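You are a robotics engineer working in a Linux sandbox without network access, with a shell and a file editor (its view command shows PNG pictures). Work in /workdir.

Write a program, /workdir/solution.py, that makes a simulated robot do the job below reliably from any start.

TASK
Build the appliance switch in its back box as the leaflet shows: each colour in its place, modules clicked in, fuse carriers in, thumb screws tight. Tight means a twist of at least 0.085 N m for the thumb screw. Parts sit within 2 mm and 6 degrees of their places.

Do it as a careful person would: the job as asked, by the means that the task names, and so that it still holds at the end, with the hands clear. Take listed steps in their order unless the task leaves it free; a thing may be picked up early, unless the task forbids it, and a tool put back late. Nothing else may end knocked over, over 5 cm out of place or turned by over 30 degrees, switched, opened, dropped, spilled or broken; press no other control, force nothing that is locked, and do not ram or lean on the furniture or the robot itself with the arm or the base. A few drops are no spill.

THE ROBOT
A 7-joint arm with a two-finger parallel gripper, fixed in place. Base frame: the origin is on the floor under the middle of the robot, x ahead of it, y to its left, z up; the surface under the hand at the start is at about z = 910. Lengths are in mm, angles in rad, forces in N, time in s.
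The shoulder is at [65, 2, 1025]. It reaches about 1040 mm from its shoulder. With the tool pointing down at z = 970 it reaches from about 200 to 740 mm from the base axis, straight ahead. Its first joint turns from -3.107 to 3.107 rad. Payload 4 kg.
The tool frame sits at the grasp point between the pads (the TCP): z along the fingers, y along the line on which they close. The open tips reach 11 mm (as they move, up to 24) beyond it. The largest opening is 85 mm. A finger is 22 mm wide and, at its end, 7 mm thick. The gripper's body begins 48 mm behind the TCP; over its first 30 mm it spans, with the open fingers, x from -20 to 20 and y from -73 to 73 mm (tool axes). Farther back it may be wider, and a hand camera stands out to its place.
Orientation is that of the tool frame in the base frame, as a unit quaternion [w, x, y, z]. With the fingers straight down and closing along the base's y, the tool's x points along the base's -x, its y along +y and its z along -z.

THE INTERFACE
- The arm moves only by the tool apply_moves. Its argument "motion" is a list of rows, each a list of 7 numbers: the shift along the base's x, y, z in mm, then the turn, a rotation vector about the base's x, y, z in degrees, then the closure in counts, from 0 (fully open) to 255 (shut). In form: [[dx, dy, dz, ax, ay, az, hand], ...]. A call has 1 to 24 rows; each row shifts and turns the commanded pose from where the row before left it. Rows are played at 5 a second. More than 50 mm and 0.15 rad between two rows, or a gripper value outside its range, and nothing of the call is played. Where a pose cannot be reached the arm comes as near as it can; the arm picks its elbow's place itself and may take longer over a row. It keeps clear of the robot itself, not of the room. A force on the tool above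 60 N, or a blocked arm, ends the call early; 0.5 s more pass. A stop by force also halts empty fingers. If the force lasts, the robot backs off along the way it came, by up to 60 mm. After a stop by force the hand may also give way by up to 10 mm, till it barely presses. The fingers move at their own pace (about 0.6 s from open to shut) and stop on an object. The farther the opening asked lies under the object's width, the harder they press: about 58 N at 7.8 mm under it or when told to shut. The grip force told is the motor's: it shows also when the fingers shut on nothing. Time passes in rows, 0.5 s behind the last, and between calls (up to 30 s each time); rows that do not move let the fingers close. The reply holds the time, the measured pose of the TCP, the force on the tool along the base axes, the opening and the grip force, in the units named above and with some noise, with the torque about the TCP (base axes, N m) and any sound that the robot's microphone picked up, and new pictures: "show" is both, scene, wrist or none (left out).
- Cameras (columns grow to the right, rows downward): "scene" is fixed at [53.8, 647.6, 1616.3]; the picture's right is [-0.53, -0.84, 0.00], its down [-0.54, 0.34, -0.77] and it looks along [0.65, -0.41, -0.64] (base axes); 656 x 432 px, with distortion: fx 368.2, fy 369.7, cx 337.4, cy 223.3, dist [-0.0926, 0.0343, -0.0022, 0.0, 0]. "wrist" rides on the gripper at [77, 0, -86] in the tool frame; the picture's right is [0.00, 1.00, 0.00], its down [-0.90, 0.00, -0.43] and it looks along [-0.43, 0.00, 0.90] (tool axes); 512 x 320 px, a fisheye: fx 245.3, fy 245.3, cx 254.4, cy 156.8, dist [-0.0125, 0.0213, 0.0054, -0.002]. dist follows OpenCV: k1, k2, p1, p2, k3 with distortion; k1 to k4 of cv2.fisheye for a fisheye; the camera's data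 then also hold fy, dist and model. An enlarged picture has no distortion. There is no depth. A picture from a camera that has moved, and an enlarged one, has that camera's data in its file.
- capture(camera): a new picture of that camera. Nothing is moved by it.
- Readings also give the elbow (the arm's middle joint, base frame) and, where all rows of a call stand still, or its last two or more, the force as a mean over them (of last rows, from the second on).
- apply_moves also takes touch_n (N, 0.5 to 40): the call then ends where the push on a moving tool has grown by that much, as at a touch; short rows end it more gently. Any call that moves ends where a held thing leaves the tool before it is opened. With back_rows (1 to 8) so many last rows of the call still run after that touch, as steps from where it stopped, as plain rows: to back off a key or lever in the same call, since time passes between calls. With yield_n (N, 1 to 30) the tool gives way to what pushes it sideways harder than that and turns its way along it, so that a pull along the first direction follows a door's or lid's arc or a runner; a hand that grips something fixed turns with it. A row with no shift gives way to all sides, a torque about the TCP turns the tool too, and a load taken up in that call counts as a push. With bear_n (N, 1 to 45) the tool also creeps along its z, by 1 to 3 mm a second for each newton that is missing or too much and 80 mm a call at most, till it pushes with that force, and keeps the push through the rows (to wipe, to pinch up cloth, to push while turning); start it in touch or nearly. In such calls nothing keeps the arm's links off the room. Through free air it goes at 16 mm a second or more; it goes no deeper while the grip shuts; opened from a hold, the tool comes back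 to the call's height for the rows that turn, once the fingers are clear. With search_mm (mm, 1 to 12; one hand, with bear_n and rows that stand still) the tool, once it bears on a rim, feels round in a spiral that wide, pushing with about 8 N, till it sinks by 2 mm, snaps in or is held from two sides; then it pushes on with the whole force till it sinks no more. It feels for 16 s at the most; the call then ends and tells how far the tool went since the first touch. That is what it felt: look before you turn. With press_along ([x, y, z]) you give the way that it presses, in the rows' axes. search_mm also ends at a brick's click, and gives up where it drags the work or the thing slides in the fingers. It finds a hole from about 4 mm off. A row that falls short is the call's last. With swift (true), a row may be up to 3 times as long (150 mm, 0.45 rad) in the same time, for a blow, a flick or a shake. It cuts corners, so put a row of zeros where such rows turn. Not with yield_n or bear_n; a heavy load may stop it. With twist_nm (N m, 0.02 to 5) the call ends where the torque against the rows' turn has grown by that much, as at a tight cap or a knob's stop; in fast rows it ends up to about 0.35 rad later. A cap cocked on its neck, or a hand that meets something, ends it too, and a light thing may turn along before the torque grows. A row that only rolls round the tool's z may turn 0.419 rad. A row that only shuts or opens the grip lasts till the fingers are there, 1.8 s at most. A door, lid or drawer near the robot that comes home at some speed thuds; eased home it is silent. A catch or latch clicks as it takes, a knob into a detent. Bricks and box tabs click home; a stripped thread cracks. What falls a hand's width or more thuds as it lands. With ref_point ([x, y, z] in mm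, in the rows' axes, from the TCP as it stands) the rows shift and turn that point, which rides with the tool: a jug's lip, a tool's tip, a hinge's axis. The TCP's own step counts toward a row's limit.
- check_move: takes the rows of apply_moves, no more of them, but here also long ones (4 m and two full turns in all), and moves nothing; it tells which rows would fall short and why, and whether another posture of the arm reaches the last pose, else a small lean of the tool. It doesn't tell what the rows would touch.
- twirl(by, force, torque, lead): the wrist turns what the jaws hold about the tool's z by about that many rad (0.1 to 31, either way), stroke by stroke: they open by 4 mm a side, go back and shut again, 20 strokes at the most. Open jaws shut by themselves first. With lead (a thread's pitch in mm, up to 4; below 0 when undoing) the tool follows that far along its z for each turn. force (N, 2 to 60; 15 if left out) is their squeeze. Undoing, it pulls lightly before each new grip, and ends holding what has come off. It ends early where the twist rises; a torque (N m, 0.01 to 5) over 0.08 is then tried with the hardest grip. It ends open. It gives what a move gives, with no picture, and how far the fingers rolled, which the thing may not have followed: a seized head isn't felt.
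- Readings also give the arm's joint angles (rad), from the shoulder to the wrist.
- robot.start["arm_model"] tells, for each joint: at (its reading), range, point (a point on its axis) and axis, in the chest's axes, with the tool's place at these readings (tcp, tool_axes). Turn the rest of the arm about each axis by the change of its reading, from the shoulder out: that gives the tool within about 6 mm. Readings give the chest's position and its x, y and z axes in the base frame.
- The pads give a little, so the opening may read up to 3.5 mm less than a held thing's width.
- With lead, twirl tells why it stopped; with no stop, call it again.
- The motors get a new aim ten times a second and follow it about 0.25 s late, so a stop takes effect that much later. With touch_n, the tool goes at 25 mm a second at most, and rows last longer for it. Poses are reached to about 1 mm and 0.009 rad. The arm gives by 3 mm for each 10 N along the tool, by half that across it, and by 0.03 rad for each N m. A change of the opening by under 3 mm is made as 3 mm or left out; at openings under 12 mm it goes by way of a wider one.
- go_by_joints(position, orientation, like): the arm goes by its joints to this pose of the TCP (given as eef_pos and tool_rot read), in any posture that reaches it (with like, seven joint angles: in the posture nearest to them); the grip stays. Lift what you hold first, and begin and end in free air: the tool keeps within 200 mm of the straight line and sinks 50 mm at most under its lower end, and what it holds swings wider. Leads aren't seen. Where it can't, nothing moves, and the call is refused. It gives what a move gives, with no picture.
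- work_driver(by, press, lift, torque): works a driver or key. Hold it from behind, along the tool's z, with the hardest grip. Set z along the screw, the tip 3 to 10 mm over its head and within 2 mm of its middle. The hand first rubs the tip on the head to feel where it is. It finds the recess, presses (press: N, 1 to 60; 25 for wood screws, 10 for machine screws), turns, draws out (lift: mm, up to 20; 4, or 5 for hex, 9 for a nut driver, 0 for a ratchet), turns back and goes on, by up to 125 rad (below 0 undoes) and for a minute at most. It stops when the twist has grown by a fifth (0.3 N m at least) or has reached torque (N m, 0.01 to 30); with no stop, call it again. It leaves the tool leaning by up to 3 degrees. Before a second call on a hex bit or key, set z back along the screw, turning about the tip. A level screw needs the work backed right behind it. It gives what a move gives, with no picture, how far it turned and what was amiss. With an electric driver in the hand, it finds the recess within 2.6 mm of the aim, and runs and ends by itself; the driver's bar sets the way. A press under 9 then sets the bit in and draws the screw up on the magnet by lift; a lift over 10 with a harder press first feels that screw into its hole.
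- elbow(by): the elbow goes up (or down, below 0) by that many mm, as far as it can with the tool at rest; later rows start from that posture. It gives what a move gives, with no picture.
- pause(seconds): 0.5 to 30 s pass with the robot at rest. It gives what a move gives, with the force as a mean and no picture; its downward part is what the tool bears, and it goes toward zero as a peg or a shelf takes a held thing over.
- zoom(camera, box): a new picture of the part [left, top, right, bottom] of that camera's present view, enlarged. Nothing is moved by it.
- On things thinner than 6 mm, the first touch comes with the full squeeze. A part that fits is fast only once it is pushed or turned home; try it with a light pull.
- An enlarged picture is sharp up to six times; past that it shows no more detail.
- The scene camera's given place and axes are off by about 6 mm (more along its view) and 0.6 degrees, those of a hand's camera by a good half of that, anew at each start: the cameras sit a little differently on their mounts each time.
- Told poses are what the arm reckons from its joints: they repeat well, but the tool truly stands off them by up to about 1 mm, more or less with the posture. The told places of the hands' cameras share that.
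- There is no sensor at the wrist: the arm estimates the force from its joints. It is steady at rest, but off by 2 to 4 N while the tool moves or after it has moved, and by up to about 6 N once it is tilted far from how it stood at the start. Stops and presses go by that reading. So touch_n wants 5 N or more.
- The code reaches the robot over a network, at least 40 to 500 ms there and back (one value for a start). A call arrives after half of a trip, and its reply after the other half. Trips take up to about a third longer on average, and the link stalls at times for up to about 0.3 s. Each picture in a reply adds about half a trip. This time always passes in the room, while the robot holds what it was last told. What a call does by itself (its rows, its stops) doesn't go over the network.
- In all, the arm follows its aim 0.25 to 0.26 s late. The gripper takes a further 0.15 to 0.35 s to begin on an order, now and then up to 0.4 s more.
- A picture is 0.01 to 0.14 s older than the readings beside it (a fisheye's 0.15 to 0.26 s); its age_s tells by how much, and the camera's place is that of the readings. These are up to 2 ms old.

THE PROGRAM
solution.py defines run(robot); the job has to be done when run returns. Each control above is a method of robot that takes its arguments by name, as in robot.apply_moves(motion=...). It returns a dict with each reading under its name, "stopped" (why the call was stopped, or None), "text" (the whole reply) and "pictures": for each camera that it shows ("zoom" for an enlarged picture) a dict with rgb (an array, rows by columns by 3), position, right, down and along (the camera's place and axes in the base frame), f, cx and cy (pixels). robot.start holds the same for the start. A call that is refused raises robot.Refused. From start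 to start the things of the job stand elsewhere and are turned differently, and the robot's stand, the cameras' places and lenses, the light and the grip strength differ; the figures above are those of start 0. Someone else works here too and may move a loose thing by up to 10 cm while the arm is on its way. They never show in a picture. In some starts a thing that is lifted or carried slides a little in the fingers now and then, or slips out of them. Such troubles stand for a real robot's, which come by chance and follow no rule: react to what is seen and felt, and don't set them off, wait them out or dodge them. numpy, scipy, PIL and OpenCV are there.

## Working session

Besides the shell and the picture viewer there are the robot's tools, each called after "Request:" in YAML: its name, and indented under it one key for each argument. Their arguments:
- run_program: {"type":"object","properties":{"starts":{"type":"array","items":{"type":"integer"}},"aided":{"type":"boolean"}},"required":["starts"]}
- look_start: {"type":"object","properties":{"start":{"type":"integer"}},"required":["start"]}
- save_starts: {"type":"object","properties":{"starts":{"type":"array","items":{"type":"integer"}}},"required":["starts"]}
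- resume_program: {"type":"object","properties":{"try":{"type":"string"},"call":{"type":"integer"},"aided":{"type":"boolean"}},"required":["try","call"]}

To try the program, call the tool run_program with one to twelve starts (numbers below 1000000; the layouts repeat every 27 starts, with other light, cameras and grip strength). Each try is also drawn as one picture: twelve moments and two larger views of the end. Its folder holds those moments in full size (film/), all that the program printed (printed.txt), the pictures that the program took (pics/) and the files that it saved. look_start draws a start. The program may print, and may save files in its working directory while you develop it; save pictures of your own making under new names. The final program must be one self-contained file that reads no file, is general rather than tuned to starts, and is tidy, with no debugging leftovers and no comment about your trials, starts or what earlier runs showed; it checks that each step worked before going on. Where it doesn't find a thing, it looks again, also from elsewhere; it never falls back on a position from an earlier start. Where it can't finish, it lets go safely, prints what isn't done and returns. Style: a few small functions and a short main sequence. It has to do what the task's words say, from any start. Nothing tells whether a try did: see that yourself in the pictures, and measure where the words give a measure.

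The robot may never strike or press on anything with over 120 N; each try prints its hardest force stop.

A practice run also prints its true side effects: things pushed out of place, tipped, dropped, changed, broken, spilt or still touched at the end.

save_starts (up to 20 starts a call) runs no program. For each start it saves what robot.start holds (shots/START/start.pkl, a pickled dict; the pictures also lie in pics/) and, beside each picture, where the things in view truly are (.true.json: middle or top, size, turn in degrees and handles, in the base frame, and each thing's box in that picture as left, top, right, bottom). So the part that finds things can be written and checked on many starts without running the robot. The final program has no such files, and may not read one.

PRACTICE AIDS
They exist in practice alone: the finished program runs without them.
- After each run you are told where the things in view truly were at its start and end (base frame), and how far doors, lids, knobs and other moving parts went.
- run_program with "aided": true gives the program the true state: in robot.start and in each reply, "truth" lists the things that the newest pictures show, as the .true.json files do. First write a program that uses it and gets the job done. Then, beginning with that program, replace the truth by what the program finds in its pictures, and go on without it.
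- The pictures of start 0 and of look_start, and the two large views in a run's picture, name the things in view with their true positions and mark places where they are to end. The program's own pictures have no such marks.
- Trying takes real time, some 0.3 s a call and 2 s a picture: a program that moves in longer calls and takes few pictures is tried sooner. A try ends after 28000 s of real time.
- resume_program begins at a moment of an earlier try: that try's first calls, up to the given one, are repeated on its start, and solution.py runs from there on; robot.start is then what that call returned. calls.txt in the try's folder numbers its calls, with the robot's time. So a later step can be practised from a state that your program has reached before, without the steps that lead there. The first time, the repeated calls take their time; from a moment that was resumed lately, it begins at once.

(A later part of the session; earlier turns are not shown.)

```bash
cd /workdir && ls && wc -l src/* && cat src/a_*.py src/b_*.py
```

```text
build.py
dev.py
dims.py
ed.py
exp1.py
kin.py
lib0.py
lib1.py
log.txt
m1.pkl
m1.py
m2.pkl
m2.py
m3.pkl
m3.py
m4.py
meas.py
old
oracle.py
p1.py
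p2.py
pics
runs
sheet.py
shots
shw.py
solution.py
src
start0
v
vis.py
  130 src/a_geom.py
  105 src/b_shapes.py
  194 src/c_vision.py
  154 src/d_arm.py
  104 src/e_kinds.py
  101 src/f_room.py
  286 src/g_sight.py
  108 src/h_plan.py
  262 src/i_work.py
   67 src/j_main.py
   37 src/z_dev.py
 1548 total
"""Builds the appliance switch in its back box, guided by the wrist camera.

Lengths are in mm, turns in degrees, joint angles in rad. A pose is a 4 x 4 matrix, and so is a
cuboid: it maps the cube from -1 to 1. The bench frame lies on the work top under the middle of
the back box, with x to the right and y to the back as seen from the FRONT label.
"""
from contextlib import suppress
from dataclasses import dataclass
from functools import lru_cache, reduce
from itertools import product

import cv2
import numpy as np
from numpy.linalg import inv, norm
from scipy.optimize import least_squares
from scipy.sparse import csgraph, csr_matrix
from scipy.spatial.transform import Rotation

X, Y, Z = np.eye(3)
SAME = np.eye(4)
NOTHING = np.zeros((0, 4, 4))


class Trouble(Exception):
    """A step did not work as planned."""


# ---------------------------------------------------------------- geometry

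def pose(rotation, position=(0, 0, 0)):
    T = np.eye(4)
    T[:3, :3], T[:3, 3] = rotation, position
    return T


def shift(*by):
    return pose(np.eye(3), np.ravel(by))


def turn(axis, degrees=1.0):
    return pose(cv2.Rodrigues(np.radians(np.asarray(axis, float) * degrees))[0])


def twist(x):
    """The pose of a shift x[:3] and a rotation vector x[3:]."""
    return pose(turn(x[3:])[:3, :3], x[:3])


def untwist(T):
    return np.r_[T[:3, 3], Rotation.from_matrix(T[:3, :3]).as_rotvec(degrees=True)]


def apart(A, B):
    """The distance and the angle between two poses."""
    d = untwist(inv(A) @ B)
    return norm(d[:3]), norm(d[3:])


def carry(T, points):
    return np.asarray(points, float) @ T[:3, :3].T + T[:3, 3]


def unit(v):
    return v / (norm(v, axis=-1, keepdims=True) + 1e-12)


def aimed(position, z, y):
    return pose(np.array([np.cross(y, z), y, z]).T, position)


def heading(v):
    return np.degrees(np.arctan2(v[1], v[0]))


def raised(T, by):
    return shift(0, 0, by) @ T


def backed(T, by):
    return T @ shift(0, 0, -by)


def between(A, B, share):
    return A @ twist(share * untwist(inv(A) @ B))


def line(start, goal, step=45):
    distance, angle = apart(start, goal)
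    n = int(max(distance / step, angle / 8)) + 1
    return [between(start, goal, k / n) for k in range(1, n + 1)]


def cuboid(*spans):
    low, high = np.sort(np.array(spans, float)).T
    return pose(np.diag(high - low) / 2, (high + low) / 2)


def grown(cuboids, by):
    return np.dstack([cuboids[..., :3] + by * unit(cuboids[..., :3].swapaxes(1, 2)).swapaxes(1, 2), cuboids[..., 3:]])


def lowest(cuboids):
    return (cuboids[..., 2, 3] - abs(cuboids[..., 2, :3]).sum(-1)).min(-1)


def gap(A, B, enough=30):
    """The least distance between two sets of cuboids, by their separating axes."""
    reach = abs(A[:, None, :3, :3]).sum(-1) + abs(B[:, :3, :3]).sum(-1)
    i, j = np.nonzero((abs(A[:, None, :3, 3] - B[:, :3, 3]) - reach).max(-1) < enough)
    if not len(i):
        return enough
    a, b = A[i, :3, :3].swapaxes(1, 2), B[j, :3, :3].swapaxes(1, 2)
    axes = unit(np.hstack([a, b, np.cross(a[:, :, None], b[:, None]).reshape(-1, 9, 3)]))
    spans = abs(axes @ np.dstack([(A[i] - B[j])[:, :3, 3:], A[i, :3, :3], B[j, :3, :3]]))
    return min(enough, (spans[..., 0] - spans[..., 1:].sum(-1)).max(1).min())


def hidden(cuboids, eye, points):
    """Which points lie behind one of the cuboids as seen from eye."""
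    rays = points.reshape(-1, 3) - eye
    behind, low, high = np.zeros(len(rays), bool), np.minimum(rays.min(0), 0), np.maximum(rays.max(0), 0)
    for C in cuboids:
        if (abs(C[:3, 3] - eye - (low + high) / 2) < abs(C[:3, :3]).sum(1) + (high - low) / 2).all():
            U = inv(C)
            slope, start = U[:3, :3] @ rays.T + 1e-12, carry(U, eye)[:, None]
            middle, half = -start / slope, 1 / abs(slope)
            behind |= (middle - half).max(0).clip(0) < (middle + half).min(0).clip(None, 1)
    return behind.reshape(points.shape[:-1])


# ---------------------------------------------------------------- shapes

NONE, ANY, DARK, LIGHT, METAL, ORANGE, RED, YELLOW, GREEN, BLUE, TAPE = range(-2, 9)


class Solid:
    """A convex prism or frustum between two rings of corners."""

    def __init__(self, low, high, paint):
        n, corners = len(low), np.vstack([low, high])
        i, j = np.arange(n), np.roll(np.arange(n), -1)
        self.paint, self.cuboid = paint, cuboid(*zip(corners.min(0), corners.max(0)))
        self.normals = unit(np.vstack([np.cross(low[j] - low, high - low), -Z, Z]))
        self.offsets = (self.normals * np.vstack([low, low[0], high[0]])).sum(1)
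        self.edges = corners[np.c_[np.r_[i, i + n, j], np.r_[j, j + n, j + n]]]
        self.faces = np.c_[np.r_[i, i, i], np.r_[[n] * n, [n + 1] * n, j]]
        self.sharp = self.normals[self.faces].prod(1).sum(1) < 0.8

    def depth(self, eye, rays):
        """At which multiple of each ray it enters the solid."""
        slope = self.normals @ rays.T + 1e-9
        t = (self.offsets - 0.02 - self.normals @ eye)[:, None] / slope
        enter, leave = np.where(slope < 0, t, 0).max(0), np.where(slope > 0, t, np.inf).min(0)
        return np.where(enter < leave, enter, np.inf)


class Shape:
    def __init__(self, *solids):
        self.solids, self.cuboids = solids, np.array([s.cuboid for s in solids])
        corners = np.vstack([s.edges[:, 0] for s in solids])
        self.middle, self.radius = (corners.min(0) + corners.max(0)) / 2, norm(np.ptp(corners, axis=0)) / 2
        self.corners, self.paints = corners, sorted({s.paint for s in solids} - {ANY})

    def cast(self, eye, rays):
        """The paint that each ray meets, and how deep it lies."""
        depths, paints = np.array([s.depth(eye, rays) for s in self.solids]), np.array([s.paint for s in self.solids])
        return np.where(np.isfinite(depths).any(0), paints[depths.argmin(0)], NONE), depths.min(0)

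    def outline(self, eye):
        """Points on the edges that are seen from eye, and the edges' directions."""
        edges = []
        for s in self.solids:
            facing = (s.normals @ eye > s.offsets)[s.faces].sum(1)
            edges += list(s.edges[(facing == 1) | (facing == 2) & s.sharp])
        start, span = np.array(edges)[:, 0], np.diff(edges, axis=1)[:, 0]
        counts = (norm(span, axis=1) / (0.8 + self.radius / 40)).round().astype(int)
        k, t = np.repeat(np.arange(len(edges)), counts), np.hstack([(np.arange(n) + 0.5) / n for n in counts if n])
        rays, directions = start[k] + t[:, None] * span[k] - eye, unit(span[k])
        aside, seen = 0.5 * unit(np.cross(rays, directions)), self.cast(eye, rays)[1] > 1
        (left, near), (right, far) = (self.cast(eye, rays + side * aside) for side in (-1, 1))
        real = (left != right) | (abs(np.minimum(near + far, 9) - 2) * norm(rays, axis=1) > 0.25)
        return eye + rays[seen & real], directions[seen & real]


def block(x, y, z, paint, at=(0, 0), taper=0):
    ring = np.array([[-1, -1], [1, -1], [1, 1], [-1, 1]]) / 2
    sizes = np.array([x, y]) - 2 * np.array([[max(-taper, 0)], [max(taper, 0)]])
    return Solid(*(np.c_[ring * size + at, [height] * 4] for size, height in zip(sizes, z)), paint)


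def rod(diameters, z):
    ring = np.array([turn(Z, angle)[:2, 0] for angle in range(0, 360, 30)]) * 0.505
    return Solid(*(np.c_[ring * d, [height] * 12] for d, height in zip(diameters, z)), METAL)


def ladder(length, width, window, z, paint, y=0):
    """A slab with a row of four windows."""
    rail, end, inner = (width - window[1]) / 2, (length - 84 - window[0]) / 2, (z[0] + 0.05, z[1] - 0.05)
    return ([block(length, rail, z, paint, (0, y + s * (width - rail) / 2)) for s in (-1, 1)]
            + [block(28 - window[0], window[1] + 1, inner, paint, (x, y)) for x in (-28, 0, 28)]
            + [block(end, window[1] + 1, inner, paint, (s * (length - end) / 2, y)) for s in (-1, 1)])


def collar(outer, inner, z, paint, at=(0, 0)):
    """A block with an upright hole through it."""
    x, y = np.subtract(outer, inner) / 2
    return ([block(x, outer[1], z, paint, (at[0] + s * (outer[0] - x) / 2, at[1])) for s in (-1, 1)]
            + [block(inner[0] + 0.5, y, (z[0], z[1] - 0.05), paint, (at[0], at[1] + s * (outer[1] - y) / 2))
               for s in (-1, 1)])


SCREW_X, ROW_Y, COLUMNS_X = 60.3, 31, (-42, -14, 14, 42)
MODULE_BASE = (block(22, 36, (-22, -20), DARK, taper=-2), block(22, 36, (-20, 0), DARK), block(26, 42, (0, 2), DARK))
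SWITCH = Shape(*MODULE_BASE, block(21, 32, (2, 12.5), LIGHT), block(21, 32, (12.5, 14), LIGHT, taper=1.5),
               block(16, 25, (14, 17.5), ANY))
FUSE = Shape(*MODULE_BASE, *collar((21, 32), (13, 25), (2, 14), LIGHT))
FRAME = Shape(*ladder(130.4, 52.6, (23, 37), (0, 8), DARK))
CARRIER = Shape(block(12, 24, (0, 23), ORANGE), block(12, 24, (23, 24), ORANGE, taper=1),
                *(block(12.2, 4.4, (0.1, 5), YELLOW, (0, y)) for y in (-8, 8)))
SCREW = Shape(rod((1.6, 3.5), (0, 1)), rod((3.5, 3.5), (1, 15.4)), rod((8, 8), (15.4, 24.4)), rod((14, 14), (24.4, 35)))
PLATE = Shape(*(s for y in (-ROW_Y, ROW_Y) for s in ladder(146, 35, (22.6, 33.6), (0, 8), LIGHT, y)[2:]),
              *(block(146, 25.2, (0, 8), LIGHT, (0, y)) for y in (-60.4, 60.4)),
              block(2 * SCREW_X - 4.2, 28.4, (0, 8), LIGHT),
              *(block(10.6, 28.4, (0, 8), LIGHT, (x, 0)) for x in (-67.7, 67.7)),
              *(block(6, 12.1, (0, 7.95), LIGHT, (x * SCREW_X, y)) for x in (-1, 1) for y in (-8.15, 8.15)))
BOX = Shape(*collar((137.2, 131.5), (132, 126), (18, 49.1), METAL), block(132, 126, (18, 20.7), METAL),
            *(block(10.2, 126, (20.7, 41.5), METAL, (x * 60.9, 0)) for x in (-1, 1)),
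            *(block(10.2, 5, (41.5, 48.7), METAL, (x * 60.9, y)) for x in (-1, 1) for y in (-60.5, 60.5)),
            *(s for x in (-1, 1) for s in collar((10.2, 8), (4.2, 4.2), (41.5, 49.1), METAL, (x * 60.9, 0))))
PLATE_STAND = shift(285.5, -35.5, 22)
BENCH = Shape(*(block(20, 35, (0, 18), TAPE, (x, y)) for x in (-97, 97) for y in (-60, 60)),
              block(137, 132, (20, 50), METAL),
              *(block(146, 26, (22, 30), LIGHT, PLATE_STAND[:2, 3] + (0, y)) for y in (-60, 0, 60)),
              *(block(19, 96, (22, 30), LIGHT, PLATE_STAND[:2, 3] + (x, 0)) for x in (-63, 63)))
LEAFLET, LEAFLET_FOOT = (Shape(block(430, 6, (0, height), LIGHT, (0, 3))) for height in (305, 60))
```

```bash
cd /workdir && cat src/c_*.py src/d_*.py
```

```text
# ---------------------------------------------------------------- vision

WOOD = np.array([1.215, 1, 0.77])
COLOURS = (21, 10, 0.46), (0, 12, 0.3), (50, 13, 0.42), (135, 40, 0.17), (233, 15, 0.25), (208, 10, 0.35)
SHIFTS = np.linspace(-1, 1, 41)


def ramp(value, zero, one):
    return np.clip((value - zero) / (one - zero), 0, 1)


def blur(image, sigma):
    return cv2.GaussianBlur(image, (0, 0), sigma)


def camera_pose(picture):
    axes = np.array([picture["right"], picture["down"], picture["along"]]).T
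    return pose(Rotation.from_matrix(axes).as_matrix(), picture["position"])


def wood_colour(rgb):
    hue, saturation, _ = cv2.split(cv2.cvtColor(rgb, cv2.COLOR_RGB2HSV))
    wood = (abs(hue - 31) < 10) & (abs(saturation - 0.37) < 0.14)
    return np.median(rgb[wood], 0) if wood.mean() > 0.05 else 0.48 * WOOD


def paint_maps(rgb):
    """For each pixel, how much it looks like each paint. Greyness and brightness count against the wood's."""
    hue, saturation, value = cv2.split(cv2.cvtColor(rgb, cv2.COLOR_RGB2HSV))
    value = value / wood_colour(rgb)[0]
    wood = np.float32((abs(hue - 30) < 12) & (saturation > 0.1) & (saturation < 0.55) & (value > 0.7))
    warmth = (cv2.blur(wood * saturation, (71, 71)) + 0.07) / (cv2.blur(wood, (71, 71)) + 0.2)
    warm = np.where(abs(hue - 220) < 60, 0.5, 1) * saturation / warmth
    grey = ramp(warm, 0.62, 0.38)
    colours = [ramp(abs((hue - middle + 180) % 360 - 180), width + 3, width - 3)
               * ramp(saturation * value / (value + 0.08), least, least + 0.1) for middle, width, least in COLOURS]
    return np.float32(np.dstack([np.maximum(grey * ramp(value, 1.0, 0.75), ramp(value, 0.33, 0.22)),
                                 grey * ramp(value, 0.55, 0.85), ramp(warm, 0.8, 0.55), *colours]))


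def edge_field(image, faint):
    """The edges of an image as unit vectors at twice their angle, so that both senses agree."""
    gx, gy = (np.atleast_3d(cv2.Sobel(image, -1, *order, scale=1 / 8)) for order in ((1, 0), (0, 1)))
    xx, yy, xy = (gx * gx).sum(-1), (gy * gy).sum(-1), (gx * gy).sum(-1)
    return np.dstack([xx - yy, 2 * xy]) / (xx + yy + faint ** 2)[..., None]


class View:
    """An enlarged picture, with its camera's pose and the cuboids of the hand that is in it."""

    def __init__(self, picture, T, hand, gains):
        self.T, self.hand = T, hand
        self.eye, self.f, self.centre = self.T[:3, 3], picture["f"], np.array([picture["cx"], picture["cy"]])
        self.rgb = blur(np.float32(picture["rgb"] * gains / 255), 0.8)
        self.paints, self.size = paint_maps(self.rgb), np.array(self.rgb.shape[1::-1])

    def project(self, points):
        v = (points - self.eye) @ self.T[:3, :3]
        return v[..., :2] / np.maximum(v[..., 2:], 1) * self.f + self.centre

    def sees(self, points, covers=NOTHING):
        inside = (abs(self.project(points) - self.size / 2) < self.size / 2 - 3).all(-1)
        return inside & ~hidden(np.vstack([self.hand, covers]), self.eye, points)

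    def onto(self, points, height):
        """Where the lines of sight through these points cross a level."""
        return self.eye + (points - self.eye) * (height - self.eye[2]) / (points[..., 2:] - self.eye[2])

    def sample(self, image, points):
        pixels = self.project(points).astype(np.float32)
        return np.dstack([cv2.remap(layer, pixels, None, cv2.INTER_LINEAR, borderMode=cv2.BORDER_REPLICATE)
                          for layer in cv2.split(image)])

    def mask(self, cuboids):
        """The pixels that the cuboids cover."""
        mask = np.zeros(self.rgb.shape[:2], np.float32)
        for C in cuboids:
            corners = self.project(carry(C, list(product((-1, 1), repeat=3)))).round().astype(np.int32)
            cv2.fillConvexPoly(mask, cv2.convexHull(corners), 1)
        return mask

    def fade(self, cuboids):
        """Takes an evenly grey thing out of the metal paint, all but the brighter things on it."""
        inside, tone = self.mask(cuboids) > 0, self.rgb[..., 2]
        if inside.any():
            self.paints[..., METAL] *= 1 - self.mask(grown(cuboids, 2)) * ramp(tone / np.median(tone[inside]), 1.35, 1.1)

    def changes(self, before, corners):
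        """Where the picture differs from an earlier one from about the same place, both showing the four corners."""
        warp = cv2.getPerspectiveTransform(np.float32(before.project(corners)), np.float32(self.project(corners)))
        then = np.log(cv2.warpPerspective(before.rgb, warp, self.size.tolist(), borderMode=cv2.BORDER_REPLICATE) + 0.04)
        now, near = np.log(self.rgb + 0.04), np.ones((5, 5))
        now -= np.median(now - then)
        return ramp(np.maximum(cv2.erode(then, near) - now, now - cv2.dilate(then, near)).max(2), 0.1, 0.25)

    def ground(self, middle, cells, cell, covers=NOTHING):
        """A level grid of points, and at each the paints, whether it is seen, and the edge field."""
        k = np.arange(-cells, cells + 1) * cell
        grid = middle + k[None, :, None] * X + k[:, None, None] * Y
        seen = self.sees(grid, covers).astype(np.float32)
        smooth = max(0.3, 0.45 * cell * self.f / norm(middle - self.eye))
        paints, tones = self.sample(blur(self.paints, smooth), grid), self.sample(blur(self.rgb, smooth), grid)
        edges = edge_field(np.sqrt(tones + 0.02), 0.03) * cv2.erode(seen, np.ones((3, 3)))[..., None]
        return grid, np.dstack([paints * seen[..., None], seen, edges])


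def template(shape, T, view, grid):
    """Weights for the layers of View.ground that favour the shape at this pose, and their mass."""
    rays = (grid - view.eye).reshape(-1, 3) @ T[:3, :3]
    paint = shape.cast(carry(inv(T), view.eye), rays)[0].reshape(grid.shape[:2])
    masks = np.float32(np.dstack([paint == p for p in shape.paints]))
    ring = np.subtract(*(cv2.dilate(np.float32(paint != NONE), np.ones((n, n))) for n in (9, 3)))[..., None]
    edges = edge_field(masks, 0.2) * 1.2
    weights = np.dstack([2 * masks - ring * masks.sum((0, 1)) / ring.sum(), -masks.sum(-1), edges])
    return np.float32(weights), masks.sum(-1) + norm(edges, axis=-1)


def search(view, shape, poses, radius, covers, cell=None):
    """Slides each pose of the shape over its level. Gives them, the best first, each with how well its seen part matches."""
    middles = [carry(T, shape.middle) for T in poses]
    middle, results, cell = np.mean(middles, 0), [], cell or 0.6 + shape.radius / 40
    extent = max(abs(view.onto(carry(T, shape.corners), middle[2]) - middle).max() for T in poses)
    inner, slack = int(extent / cell) + 5, int(radius / cell) + 1
    grid, features = view.ground(middle, inner + slack, cell, covers)
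    layers = cv2.split(features[..., shape.paints + [-3, -2, -1]])
    for T, own_middle in zip(poses, middles):
        weights, mass = template(shape, T, view, grid[slack:-slack, slack:-slack])
        scores = sum(cv2.matchTemplate(*pair, cv2.TM_CCORR) for pair in zip(layers, cv2.split(weights)))
        i, j = np.unravel_index(scores.argmax(), scores.shape)
        moved = view.onto(view.onto(own_middle, middle[2]) + grid[i + inner, j + inner] - middle, own_middle[2])
        seen = layers[-3][i:i + len(mass), j:j + len(mass)]
        results.append((scores[i, j], shift(moved - own_middle) @ T, scores[i, j] / ((mass * (0.1 + seen)).sum() + 1)))
    return [result[1:] for result in sorted(results, key=lambda result: -result[0])]


def edge_marks(view, shape, T, reach, covers):
    """The shape's visible edge points, the picture's direction across each (in mm a pixel), and for
    each of the SHIFTS across it the offset and the strength of the nearest edge of the picture."""
    points, directions = shape.outline(carry(inv(T), view.eye))
    seen = view.sees(carry(T, points), covers)
    points, directions = points[seen], directions[seen]
    if len(points) < 5:
        raise Trouble("it is out of sight")
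    scale = view.f / ((carry(T, shape.middle) - view.eye) @ view.T[:3, 2])
    pixels = view.project(carry(T, points))
    along = unit(view.project(carry(T, points + 0.1 * directions)) - pixels)
    across, k = along[:, ::-1] * [-1, 1], np.arange(-int(reach * scale) - 4, int(reach * scale) + 5)
    probes = pixels[:, None, None] + k[:, None, None] * across[:, None, None] + np.arange(-3, 4, 1.5)[:, None] * along[:, None, None]
    profiles = cv2.remap(view.rgb, probes.reshape(len(points), -1, 2).astype(np.float32), None, cv2.INTER_LINEAR,
                         borderMode=cv2.BORDER_REPLICATE).reshape(len(points), len(k), 5, 3).mean(2)
    slopes = norm(profiles[:, 2:] - profiles[:, :-2], axis=2) / 2
    before, here, after = slopes[:, :-2], slopes[:, 1:-1], slopes[:, 2:]
    contrast = here / np.sqrt(profiles[:, 2:-2].mean(2) + 0.05)
    peak = (here >= before) & (here > after) & (contrast > 0.012)
    offsets = (k[2:-2] + np.clip((before - after) / (2 * (before - 2 * here + after) - 1e-9), -0.5, 0.5)) / scale
    strengths = peak * ramp(contrast, 0.008, 0.06) ** 0.5
    distances = abs(offsets[:, None] - reach * SHIFTS[:, None]) + 0.3 * (1 - strengths[:, None]) + 99 * ~peak[:, None]
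    nearest = np.arange(len(points))[:, None], distances.argmin(2)
    return points, across / scale, offsets[nearest], strengths[nearest]


def fit(views, shape, place, sigma, covers):
    """Finds the x, of about the size sigma, for which the pose place(x) lays the shape's edges on
    the pictures' edges. Gives that pose and the share of the edges that the pictures bear out."""
    best, steps = np.zeros(len(sigma)), np.eye(len(sigma))
    for starts, reach in ((150, 2.5 * max(sigma[:3]) + 1), (20, 2), (1, 1)):
        marks = [edge_marks(view, shape, place(best * sigma), reach, covers) for view in views]
        _, across, offsets, strengths = map(np.vstack, zip(*marks))
        pixels = np.array([np.vstack([view.project(carry(T, mark[0])) for view, mark in zip(views, marks)])
                           for T in (place(x * sigma) for x in (best, *(best + 0.01 * steps)))])
        J = ((pixels[1:] - pixels[0]) * across).sum(-1).T * 100
        x = best + np.random.default_rng(0).normal(size=(starts, len(sigma))) * np.sqrt(np.c_[:starts] / 150)
        for tolerance in np.geomspace(0.3 * reach + 0.4, 0.25 + 0.8 * norm(across[0]), 8):
            moved = (x - best) @ J.T
            nearest = np.arange(len(J)), np.searchsorted(SHIFTS[:-1] * reach, moved)
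            miss = offsets[nearest] - moved
            weights = strengths[nearest] / (1 + (miss / tolerance) ** 2) ** 2
            weighted = 3 * weights[:, None] * J.T
            x += np.linalg.solve(weighted @ J + steps, weighted @ miss[..., None] - x[..., None])[..., 0]
        winner = (weights.sum(1) - (x ** 2).sum(1)).argmax()
        best = x[winner]
    return place(best * sigma), weights[winner].mean()


def refine(views, shape, T, sigma, covers=NOTHING, axes=SAME):
    """The pose fitted to the pictures, free by sigma along and about the axes, and its support."""
    pivot = pose(axes[:3, :3], carry(T, shape.middle))
    rest = inv(pivot) @ T
    return fit(views, shape, lambda x: pivot @ twist(x) @ rest, np.array(sigma, float), covers)


def likeliest(fits):
    """The first of some fits, unless a later one is clearly better borne out."""
    return reduce(lambda best, other: other if other[1] > best[1] + 0.05 else best, fits)
# ---------------------------------------------------------------- the arm

SHOULDER, UPPER_ARM, FOREARM, HAND = np.array([60, 0, 1025.]), 420.7, 314.3, 309.5
JOINT_LOW = np.array([-2.4, -0.65, -1, 0.3, -2.0, 0.35, -2.8])
JOINT_HIGH = np.array([2.4, 1.45, 1, 2.42, 2.0, 1.98, 2.8])


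def joints_for(T):
    """Joint angles with the elbow upright, for one tool pose or a stack of them."""
    d = T[..., :3, 3] - HAND * T[..., :3, 2] - SHOULDER
    bend = np.arccos(np.clip(((d * d).sum(-1) - UPPER_ARM ** 2 - FOREARM ** 2) / (2 * UPPER_ARM * FOREARM), -1, 1))
    pan = np.arctan2(d[..., 1], d[..., 0])
    lean = np.arctan2(np.hypot(d[..., 0], d[..., 1]), d[..., 2]) - np.arctan2(
        FOREARM * np.sin(bend), UPPER_ARM + FOREARM * np.cos(bend))
    forearm = Rotation.from_euler("ZY", np.c_[pan.ravel(), np.ravel(lean + bend)]).inv().as_matrix()
    M = forearm.reshape(*pan.shape, 3, 3) @ (T[..., :3, :3] * [-1, -1, 1])
    return np.stack([pan, lean, 0 * pan, bend, -np.arctan2(M[..., 1, 2], M[..., 0, 2]),
                     np.arccos(np.clip(M[..., 2, 2], -1, 1)), -np.arctan2(M[..., 2, 1], -M[..., 2, 0])], -1)


def elbow_for(q):
    return shift(SHOULDER) @ turn(Z, np.degrees(q[0])) @ turn(Y, np.degrees(q[1])) @ shift(UPPER_ARM * Z) @ turn(
        Y, np.degrees(q[3]))


def pose_for(q):
    roll, bend, spin = np.degrees(q[4:])
    return elbow_for(q) @ shift(FOREARM * Z) @ turn(Z, -roll) @ turn(Y, bend) @ turn(Z, 180 - spin) @ shift(HAND * Z)


def home(point):
    """The pose drawn in toward the robot from a point, with the camera on the far side."""
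    return pose_for([np.radians(heading(point - SHOULDER)), -0.25, 0, 1.9, 0, 0.9, 0])


def leeway(T):
    """How far (rad) the arm stays inside its working range at these tool poses."""
    q = joints_for(T)
    return np.minimum(q - JOINT_LOW, JOINT_HIGH - q).min(-1)


def tip_reach(opening):
    """How far the finger tips stand beyond the TCP."""
    return min(24.0, np.sqrt(57.15 ** 2 - (opening / 2 - 4.9) ** 2) - 32.2)


@lru_cache(None)
def fingers(shut, wide):
    """The cuboids that the fingers sweep between two openings."""
    tip = tip_reach(shut)
    return np.array([cuboid((-x, x), (side * shut / 2, side * (wide / 2 + y)), (tip - 60, tip - back))
                     for side in (-1, 1) for x, y, back in ((11, 7, 0), (11, 10, 8), (20, 14, 34), (13, 33, 41))])


PALM = np.array([cuboid((-20, 20), (-73, 73), (-112, -48)), cuboid((-42, 42), (-42, 42), (-150, -70)),
                 cuboid((-50, 50), (-50, 50), (-360, -135)), cuboid((30, 85), (-48, 48), (-187, -133)),
                 cuboid((20, 97), (-22, 22), (-135, -68))])


def body(T, load):
    """The cuboids of the forearm, the palm and the load (given in the tool frame) at a tool pose."""
    forearm = elbow_for(joints_for(T)) @ cuboid((-48, 48), (-58, 58), (-50, FOREARM + 15))
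    return np.vstack([forearm[None], T @ PALM, T @ load])


def glide(start, goal):
    """Rows along a straight line, over which the wrist's joints turn evenly."""
    a, b = joints_for(start), joints_for(goal)
    distance, angle = apart(start, goal)
    n = int(max(distance / 47, angle / 8.2)) + 1
    while True:
        rows = [pose(pose_for(a + (b - a) * t)[:3, :3], start[:3, 3] + (goal - start)[:3, 3] * t)
                for t in np.linspace(0, 1, n + 1)]
        if max(apart(*pair)[1] for pair in zip(rows, rows[1:])) < 8.3:
            return rows[1:]
        n += 1 + n // 10


class Arm:
    """The robot's controls in terms of poses. T is the measured pose of the tool, aim the commanded one."""

    def __init__(self, robot):
        self.robot = robot
        self.read(robot.start)
        self.asked, self.lens = min(self.opening, 85), robot.start["pictures"]["wrist"]
        self.camera, wood = inv(self.T) @ camera_pose(self.lens), wood_colour(np.float32(self.lens["rgb"] / 255))
        self.gains = WOOD * wood[1] / wood

    def read(self, reply):
        self.reply, self.opening = reply, reply["opening"]
        self.T = self.aim = pose(Rotation.from_quat(np.roll(reply["tool_rot"], -1)).as_matrix(), reply["eef_pos"])
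        note(self)  # dev
        return reply["stopped"]

    def play(self, poses, **options):
        """Goes through the poses, one a row. Tells why it stopped early, if it did."""
        rows = [[*(T - last)[:3, 3], *untwist(T @ inv(last))[3:], round(255 - 3 * self.asked)]
                for last, T in zip([self.aim] + poses, poses)]
        for i in range(0, len(rows), 24):
            if self.read(self.robot.apply_moves(motion=np.array(rows[i:i + 24]).tolist(), **options)):
                return self.reply["stopped"]
        if "bear_n" not in options and max(apart(self.T, poses[-1])) < 2.5:
            self.aim = between(poses[-1], self.T, 0.35)

    def move(self, poses):
        if self.play(poses):
            raise Trouble(f"the move was stopped: {self.reply['stopped']}")

    def slide(self, goal, step=20):
        self.move(line(self.aim, goal, step))

    def feel(self, goal, force=6):
        """Goes straight toward the goal until it touches something. Gives the way that is left."""
        self.play(line(self.aim, goal, 20), touch_n=force)
        return apart(self.T, goal)[0]

    def bear(self, force, rows, **options):
        """Pushes straight down. Tells whether something was heard to snap in."""
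        self.play([self.aim] * rows, bear_n=force, press_along=[0, 0, -1], **options)
        return "snap" in self.reply["text"]

    def wiggle(self, force, radius):
        """Pushes down while the tool goes round its place in a widening circle."""
        rows = [shift(radius * min(1, k / 8) * turn(Z, 45 * k)[:3, 0]) @ self.aim for k in range(1, 17)]
        self.play(rows + [self.aim] * 2, bear_n=force, press_along=[0, 0, -1])

    def grip(self, opening):
        self.asked = min(max(opening, 0), 85)
        self.play([self.aim])

    def unwind(self):
        """Spins the hand to the middle of its range."""
        for _ in range(2):
            self.slide(self.aim @ turn(Z, np.degrees(self.reply["joint angles"][6]) * 0.9))

    def straighten(self):
        """Brings the elbow upright again where it has drifted aside. To be done in free air."""
        upright = joints_for(self.T)
        if abs(self.reply["joint angles"] - upright).max() > 0.6:
            with suppress(self.robot.Refused):
                self.read(self.robot.go_by_joints(
                    position=self.reply["eef_pos"], orientation=self.reply["tool_rot"], like=upright.tolist()))

    def view(self, point, radius):
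        """An enlarged wrist picture that shows a ball around the point."""
        v, size = carry(inv(self.T @ self.camera), point), np.array(self.lens["rgb"].shape[1::-1])
        middle = [self.lens["cx"], self.lens["cy"]] + self.lens["f"] * np.arctan2(norm(v[:2]), v[2]) * unit(v[:2])
        half = int(np.clip(self.lens["f"] * np.arctan2(radius, norm(v)), 44, size.min() / 2))
        middle = np.clip(middle, half, size - half).astype(int)
        picture = self.robot.zoom(camera="wrist", box=np.r_[middle - half, middle + half].tolist())["pictures"]["zoom"]
        hand = np.vstack([fingers(round(self.opening) - 1, round(self.opening) + 2), PALM[:2]])
        return View(picture, self.T @ self.camera, self.T @ hand, self.gains)
```

```bash
cd /workdir && cat src/e_*.py src/f_*.py
```

```text
# ---------------------------------------------------------------- the parts

@dataclass(frozen=True, eq=False)
class Grasp:
    T: np.ndarray  # the tool's pose in the part's frame
    width: float
    cost: float


@dataclass(frozen=True, eq=False)
class Kind:
    name: str
    shape: Shape
    rests: tuple  # the ways in which it can lie, each with the period of its turn about the vertical
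    steady: int  # how many of those it may be put down in
    grasps: list  # to move it about
    finals: list  # to put it into its seat
    host: Shape  # what it goes into
    entry: float  # how far above its seat it meets the host
    push: float = 0
    proud: float = 0  # how far above its seat it is let go
    period: int = 360  # the turn that leaves it the same in its seat


@dataclass(eq=False)
class Part:
    kind: Kind
    T: np.ndarray
    seated: bool = False
    sure: bool = False  # whether it has been seen from close by

    @property
    def middle(self):
        return carry(self.T, self.kind.shape.middle)

    @property
    def cuboids(self):
        return self.T @ self.kind.shape.cuboids


SLANTS = (-60, -45, -32, -18, 0, 18, 32, 45, 60)


def grasps(point, across, width, way=-Z, tilts=(0,), cost=0):
    """Grasps that close along across, and come in along way with the fingers' leading corners to the point."""
    found = []
    for tilt, y in product(tilts, (across, -across)):
        z = carry(turn(across, tilt), way)
        side = z - (z @ way) * way
        found.append(Grasp(aimed(point + 11 * (side - norm(side) * way) - tip_reach(width) * z, z, y), width, cost))
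    return found


def all_round(centre, across, width, reach, cost=0):
    return [grasp for way in (X, Y, Z, -X, -Y, -Z) if not way @ across
            for grasp in grasps(centre + reach * way, across, width, way, SLANTS, cost)]


def module(name, shape):
    top = shape.corners[:, 2].max()
    return Kind(name, shape, ((turn(Y, -84.3), 360), (SAME, 180), (turn(X, 81.5), 360), (turn(Y, 180), 180)), 2,
                all_round(Z, Y, 42, 8) + all_round(Z, X, 26, 8, 0.3) + all_round((top - 22) / 2 * Z, Z, top + 22, 7, 1.5)
                + grasps(Z + 7 * X, Y, 42, -X, SLANTS[3:6], 1.5),
                grasps(3 * Z, Y, 32), FRAME, entry=22, push=40)


MODULES, FUSES = module("module", FUSE), module("fuse module", FUSE)
LABELS = {RED: "OVEN", BLUE: "FRIDGE", GREEN: "WASHER", YELLOW: "HOOD"}
SWITCHES = {paint: module(f"{name} switch", SWITCH)
            for paint, name in ((RED, "red"), (BLUE, "blue"), (GREEN, "green"), (YELLOW, "yellow"))}
FRAMES = Kind("grid frame", FRAME, ((SAME, 180),), 1,
              [g for x, width in ((-14, 33), (0, 61), (14, 33)) for g in grasps(x * X + 1.5 * Z, X, width, -Z, SLANTS)]
              + [g for x in (-50, -25, 0, 25, 50) for g in grasps(x * X + 1.5 * Z, Y, 52.6, -Z, SLANTS, abs(x) / 50)],
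              grasps(1.5 * Z, X, 61, -Z, SLANTS[3:6]), BOX, entry=7.6, push=10, period=180)
PLATE_GRASPS = [g for y in (-ROW_Y, ROW_Y) for g in grasps(np.array([14, y, 2.5]), X, 33.4)]
PLATES = Kind("face plate", PLATE, ((SAME, 180),), 1,
              [g for y in (-ROW_Y, ROW_Y) for g in grasps(np.array([14, y, 1.5]), X, 33.4, -Z, (-18, 18), 1)],
              PLATE_GRASPS, BOX, entry=17.5, proud=11.5)
SCREWS = Kind("thumb screw", SCREW, ((turn(X, 90), 360), (turn(X, 105), 360), (turn(X, 180), 1)), 1,
              [g for z, across, width, tilts, cost in ((29.5, X, 14, (-45, -22, 0, 22), 0), (21, X, 14, (0,), 1),
                                                       (38, X, 14, (0,), 1), (17.5, Z, 35, SLANTS, 1.5),
                                                       (0, X, 3.5, (0,), 2), (4.5, X, 3.5, (-45, 45), 2))
               for g in grasps(z * Z - 5.4 * Y, across, width, -Y, tilts, cost)],
              grasps(29.5 * Z - 5.4 * Y, X, 14, -Y, (45, 60)), PLATE, entry=15.4, proud=4.4, period=20)
CARRIERS = Kind("fuse carrier", CARRIER, ((SAME, 180), (turn(Y, 90), 90), (turn(Y, -90), 0)), 3,
                all_round(12 * Z, Y, 24, 4) + all_round(12 * Z, X, 12, 4)
                + grasps(19.5 * Z, Y, 24, -Z, SLANTS[3:6], 1.5) + grasps(19.5 * Z, X, 12, -Z, SLANTS[3:6], 1.5),
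                grasps(15 * Z, Y, 24) + grasps(15 * Z, X, 12), FUSE, entry=12, push=25, period=180)
BOXES = Kind("back box", BOX, (), 0, [], [], None, 0)

LEVEL = 49.5  # of the grid frames' top
STEPS = ([(FRAMES, shift(0, y, LEVEL - 8)) for y in (ROW_Y, -ROW_Y)]
         + [(SWITCHES[paint], shift(x, y, LEVEL))
            for paint, x, y in ((RED, -42, ROW_Y), (BLUE, 14, ROW_Y), (GREEN, -42, -ROW_Y), (YELLOW, 14, -ROW_Y))]
         + [(FUSES, shift(x, y, LEVEL)) for y in (ROW_Y, -ROW_Y) for x in (-14, 42)]
         + [(PLATES, shift(0, 0, LEVEL))]
         + [(SCREWS, shift(x, 0, LEVEL - 7.4)) for x in (-SCREW_X, SCREW_X)]
         + [(CARRIERS, shift(x, y, LEVEL + 2)) for y in (ROW_Y, -ROW_Y) for x in (-14, 42)])


def laid(shape, R, point):
    """The shape turned by R, with its middle over the point and its underside level with it."""
    T = R @ shift(-shape.middle)
    return shift(point - carry(T, shape.corners)[:, 2].min() * Z) @ T
# ---------------------------------------------------------------- the room

TOP_HEIGHT = 910
TOP = cuboid((-2000, 2000), (-2000, 2000), (-200, -2))
ROOM = np.array([cuboid((-2000, 2000), (445, 900), (0, 900)), cuboid((-2000, 310), (128, 900), (498, 900)),
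                 cuboid((-2000, 310), (95, 900), (525, 900))])
FIXTURES = np.array([cuboid((-96, 96), (-90, 90), (0, 18)), cuboid((232, 339), (-102, 31), (0, 22)),
                     cuboid((233, 317), (75, 106), (0, 22)), cuboid((-700, -428), (-3, 246), (0, 84)),
                     cuboid((-472, -438), (-112, -78), (0, 15)), cuboid((-700, -490), (-118, -65), (0, 100))])
LEAFLET_LEAN = turn(X, -29.5)
HOVER = 60  # how far back from a grasp the hand looks at it


def ways(start, goal, bench):
    """Ways between two tool poses, as rows: straight, over the things, along the front, and roundabout."""
    def over(T, height, forward=0):
        return shift(max(0, bench[2, 3] + height - T[2, 3]) * Z - forward * bench[:3, 1]) @ T

    ends, random = (start, goal), np.random.default_rng(0)
    detours = [(height, []) for height in (0, 100, 125, 80, 140, 160)]
    detours += [(low, [over(T, high, max(0, (inv(bench) @ T)[1, 3] - 20)) for T in ends])
                for high, low in product((110, 140, 180), (110, 70, 0))]
    detours += [(random.uniform(60, 130), [shift(bench[:3, 0] * random.uniform(-80, 80)) @ over(
        T, random.uniform(100, 200), random.uniform(0, 150)) for T in ends]) for _ in range(25)]
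    detours += [(height, [home(T[:3, 3]) for T in ends]) for height in (0, 110)]
    for height, vias in detours:
        corners = [start, over(start, height), *vias, over(goal, height), goal]
        legs = [glide(a, b) for a, b in zip(corners, corners[1:]) if max(apart(a, b)) > 0.01] or [[goal]]
        yield [T for leg in legs for T in leg + leg[-1:]]


class Cell:
    """The arm and what is known of the things around it. A held part's pose is kept in the tool frame."""

    def __init__(self, robot):
        self.arm, self.parts, self.held, self.grasp, self.bench = Arm(robot), [], None, None, SAME
        self.before = None  # the overview after the last step that was done
        self.leaflet = shift(0, 205, 0) @ LEAFLET_LEAN @ cuboid((-400, 400), (0, 60), (0, 320))
        globals()['CELL'] = self  # dev

    @property
    def loose(self):
        return [part for part in self.parts if not part.seated]

    def things(self, *without):
        """The cuboids of all that stands on the work top."""
        return np.vstack([self.bench @ FIXTURES, [self.bench @ self.leaflet],
                          *(part.cuboids for part in self.parts if part not in without)])

    def obstacles(self, *without):
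        return np.vstack([[self.bench @ TOP], self.bench @ ROOM, self.things(*without)])

    def load(self):
        """The cuboids of the fingers and of what they hold, in the tool frame."""
        openings = sorted((round(self.arm.opening), round(self.arm.asked)))
        return np.vstack([fingers(*openings), self.held.cuboids if self.held else NOTHING])

    def route(self, goal):
        """Rows from the tool to the goal: the simplest way with ample room, else the roomiest; or None."""
        start, load, obstacles = self.arm.aim, self.load(), self.obstacles()
        ends, best = [(T, gap(body(T, load), obstacles)) for T in (start, goal)], (0.7, None)
        slack = min(0, *leeway(np.array([start, goal]))) - 0.04
        for rows in ways(start, goal, self.bench):
            if leeway(np.array(rows)).min() < slack:
                continue
            lack = 0
            for T in rows + [between(a, b, 0.5) for a, b in zip([start] + rows, rows)]:
                need = min(25, *(room + 0.2 * norm((T - end)[:3, 3]) for end, room in ends))
                lack = max(lack, (need - 1 - gap(body(T, load), obstacles)) / max(need, 2))
                if lack >= best[0]:
                    break
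            else:
                best = lack, rows + [goal]
                if lack < 0.3:
                    break
        return best[1]

    def travel(self, goal):
        rows = self.route(goal)
        if not rows:
            raise Trouble("there is no free way")
        self.arm.move(rows)

    def rise(self):
        """Lifts the tool clear of the things on the work top, as far as the cabinet above allows."""
        rows = line(self.arm.aim, raised(self.arm.aim, max(0, self.bench[2, 3] + 140 - self.arm.aim[2, 3])), 15)
        self.arm.play([T for T in rows if gap(body(T, NOTHING), self.bench @ ROOM) > 8] or [self.arm.aim])

    def look(self, point, distance, radius, lean=(30, 0, 0)):
        """A view of the point. The tool leans outward, leans sideways and is spun about as given."""
        load, obstacles, options = self.load(), self.obstacles(), []
        radial = turn(Z, heading(point - SHOULDER))
        for *angles, share in product(range(0, 61, 15), range(-30, 31, 15), range(-120, 121, 30), (1, 0.8)):
            R = radial @ turn(Y, -angles[0]) @ turn(X, 180 + angles[1]) @ turn(Z, angles[2]) @ self.arm.camera
            T = pose(R[:3, :3], point - distance * share * R[:3, 2]) @ inv(self.arm.camera)
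            options.append((norm(np.subtract(angles, lean) / (15, 15, 30)) + 8 * (1 - share), T))
        for _, T in sorted(options, key=lambda option: option[0]):
            if leeway(T) > 0.1 and gap(body(T, load), obstacles) > 20 and self.route(T):
                self.travel(T)
                return self.arm.view(point, radius)
        raise Trouble("there is no place to look from")
```

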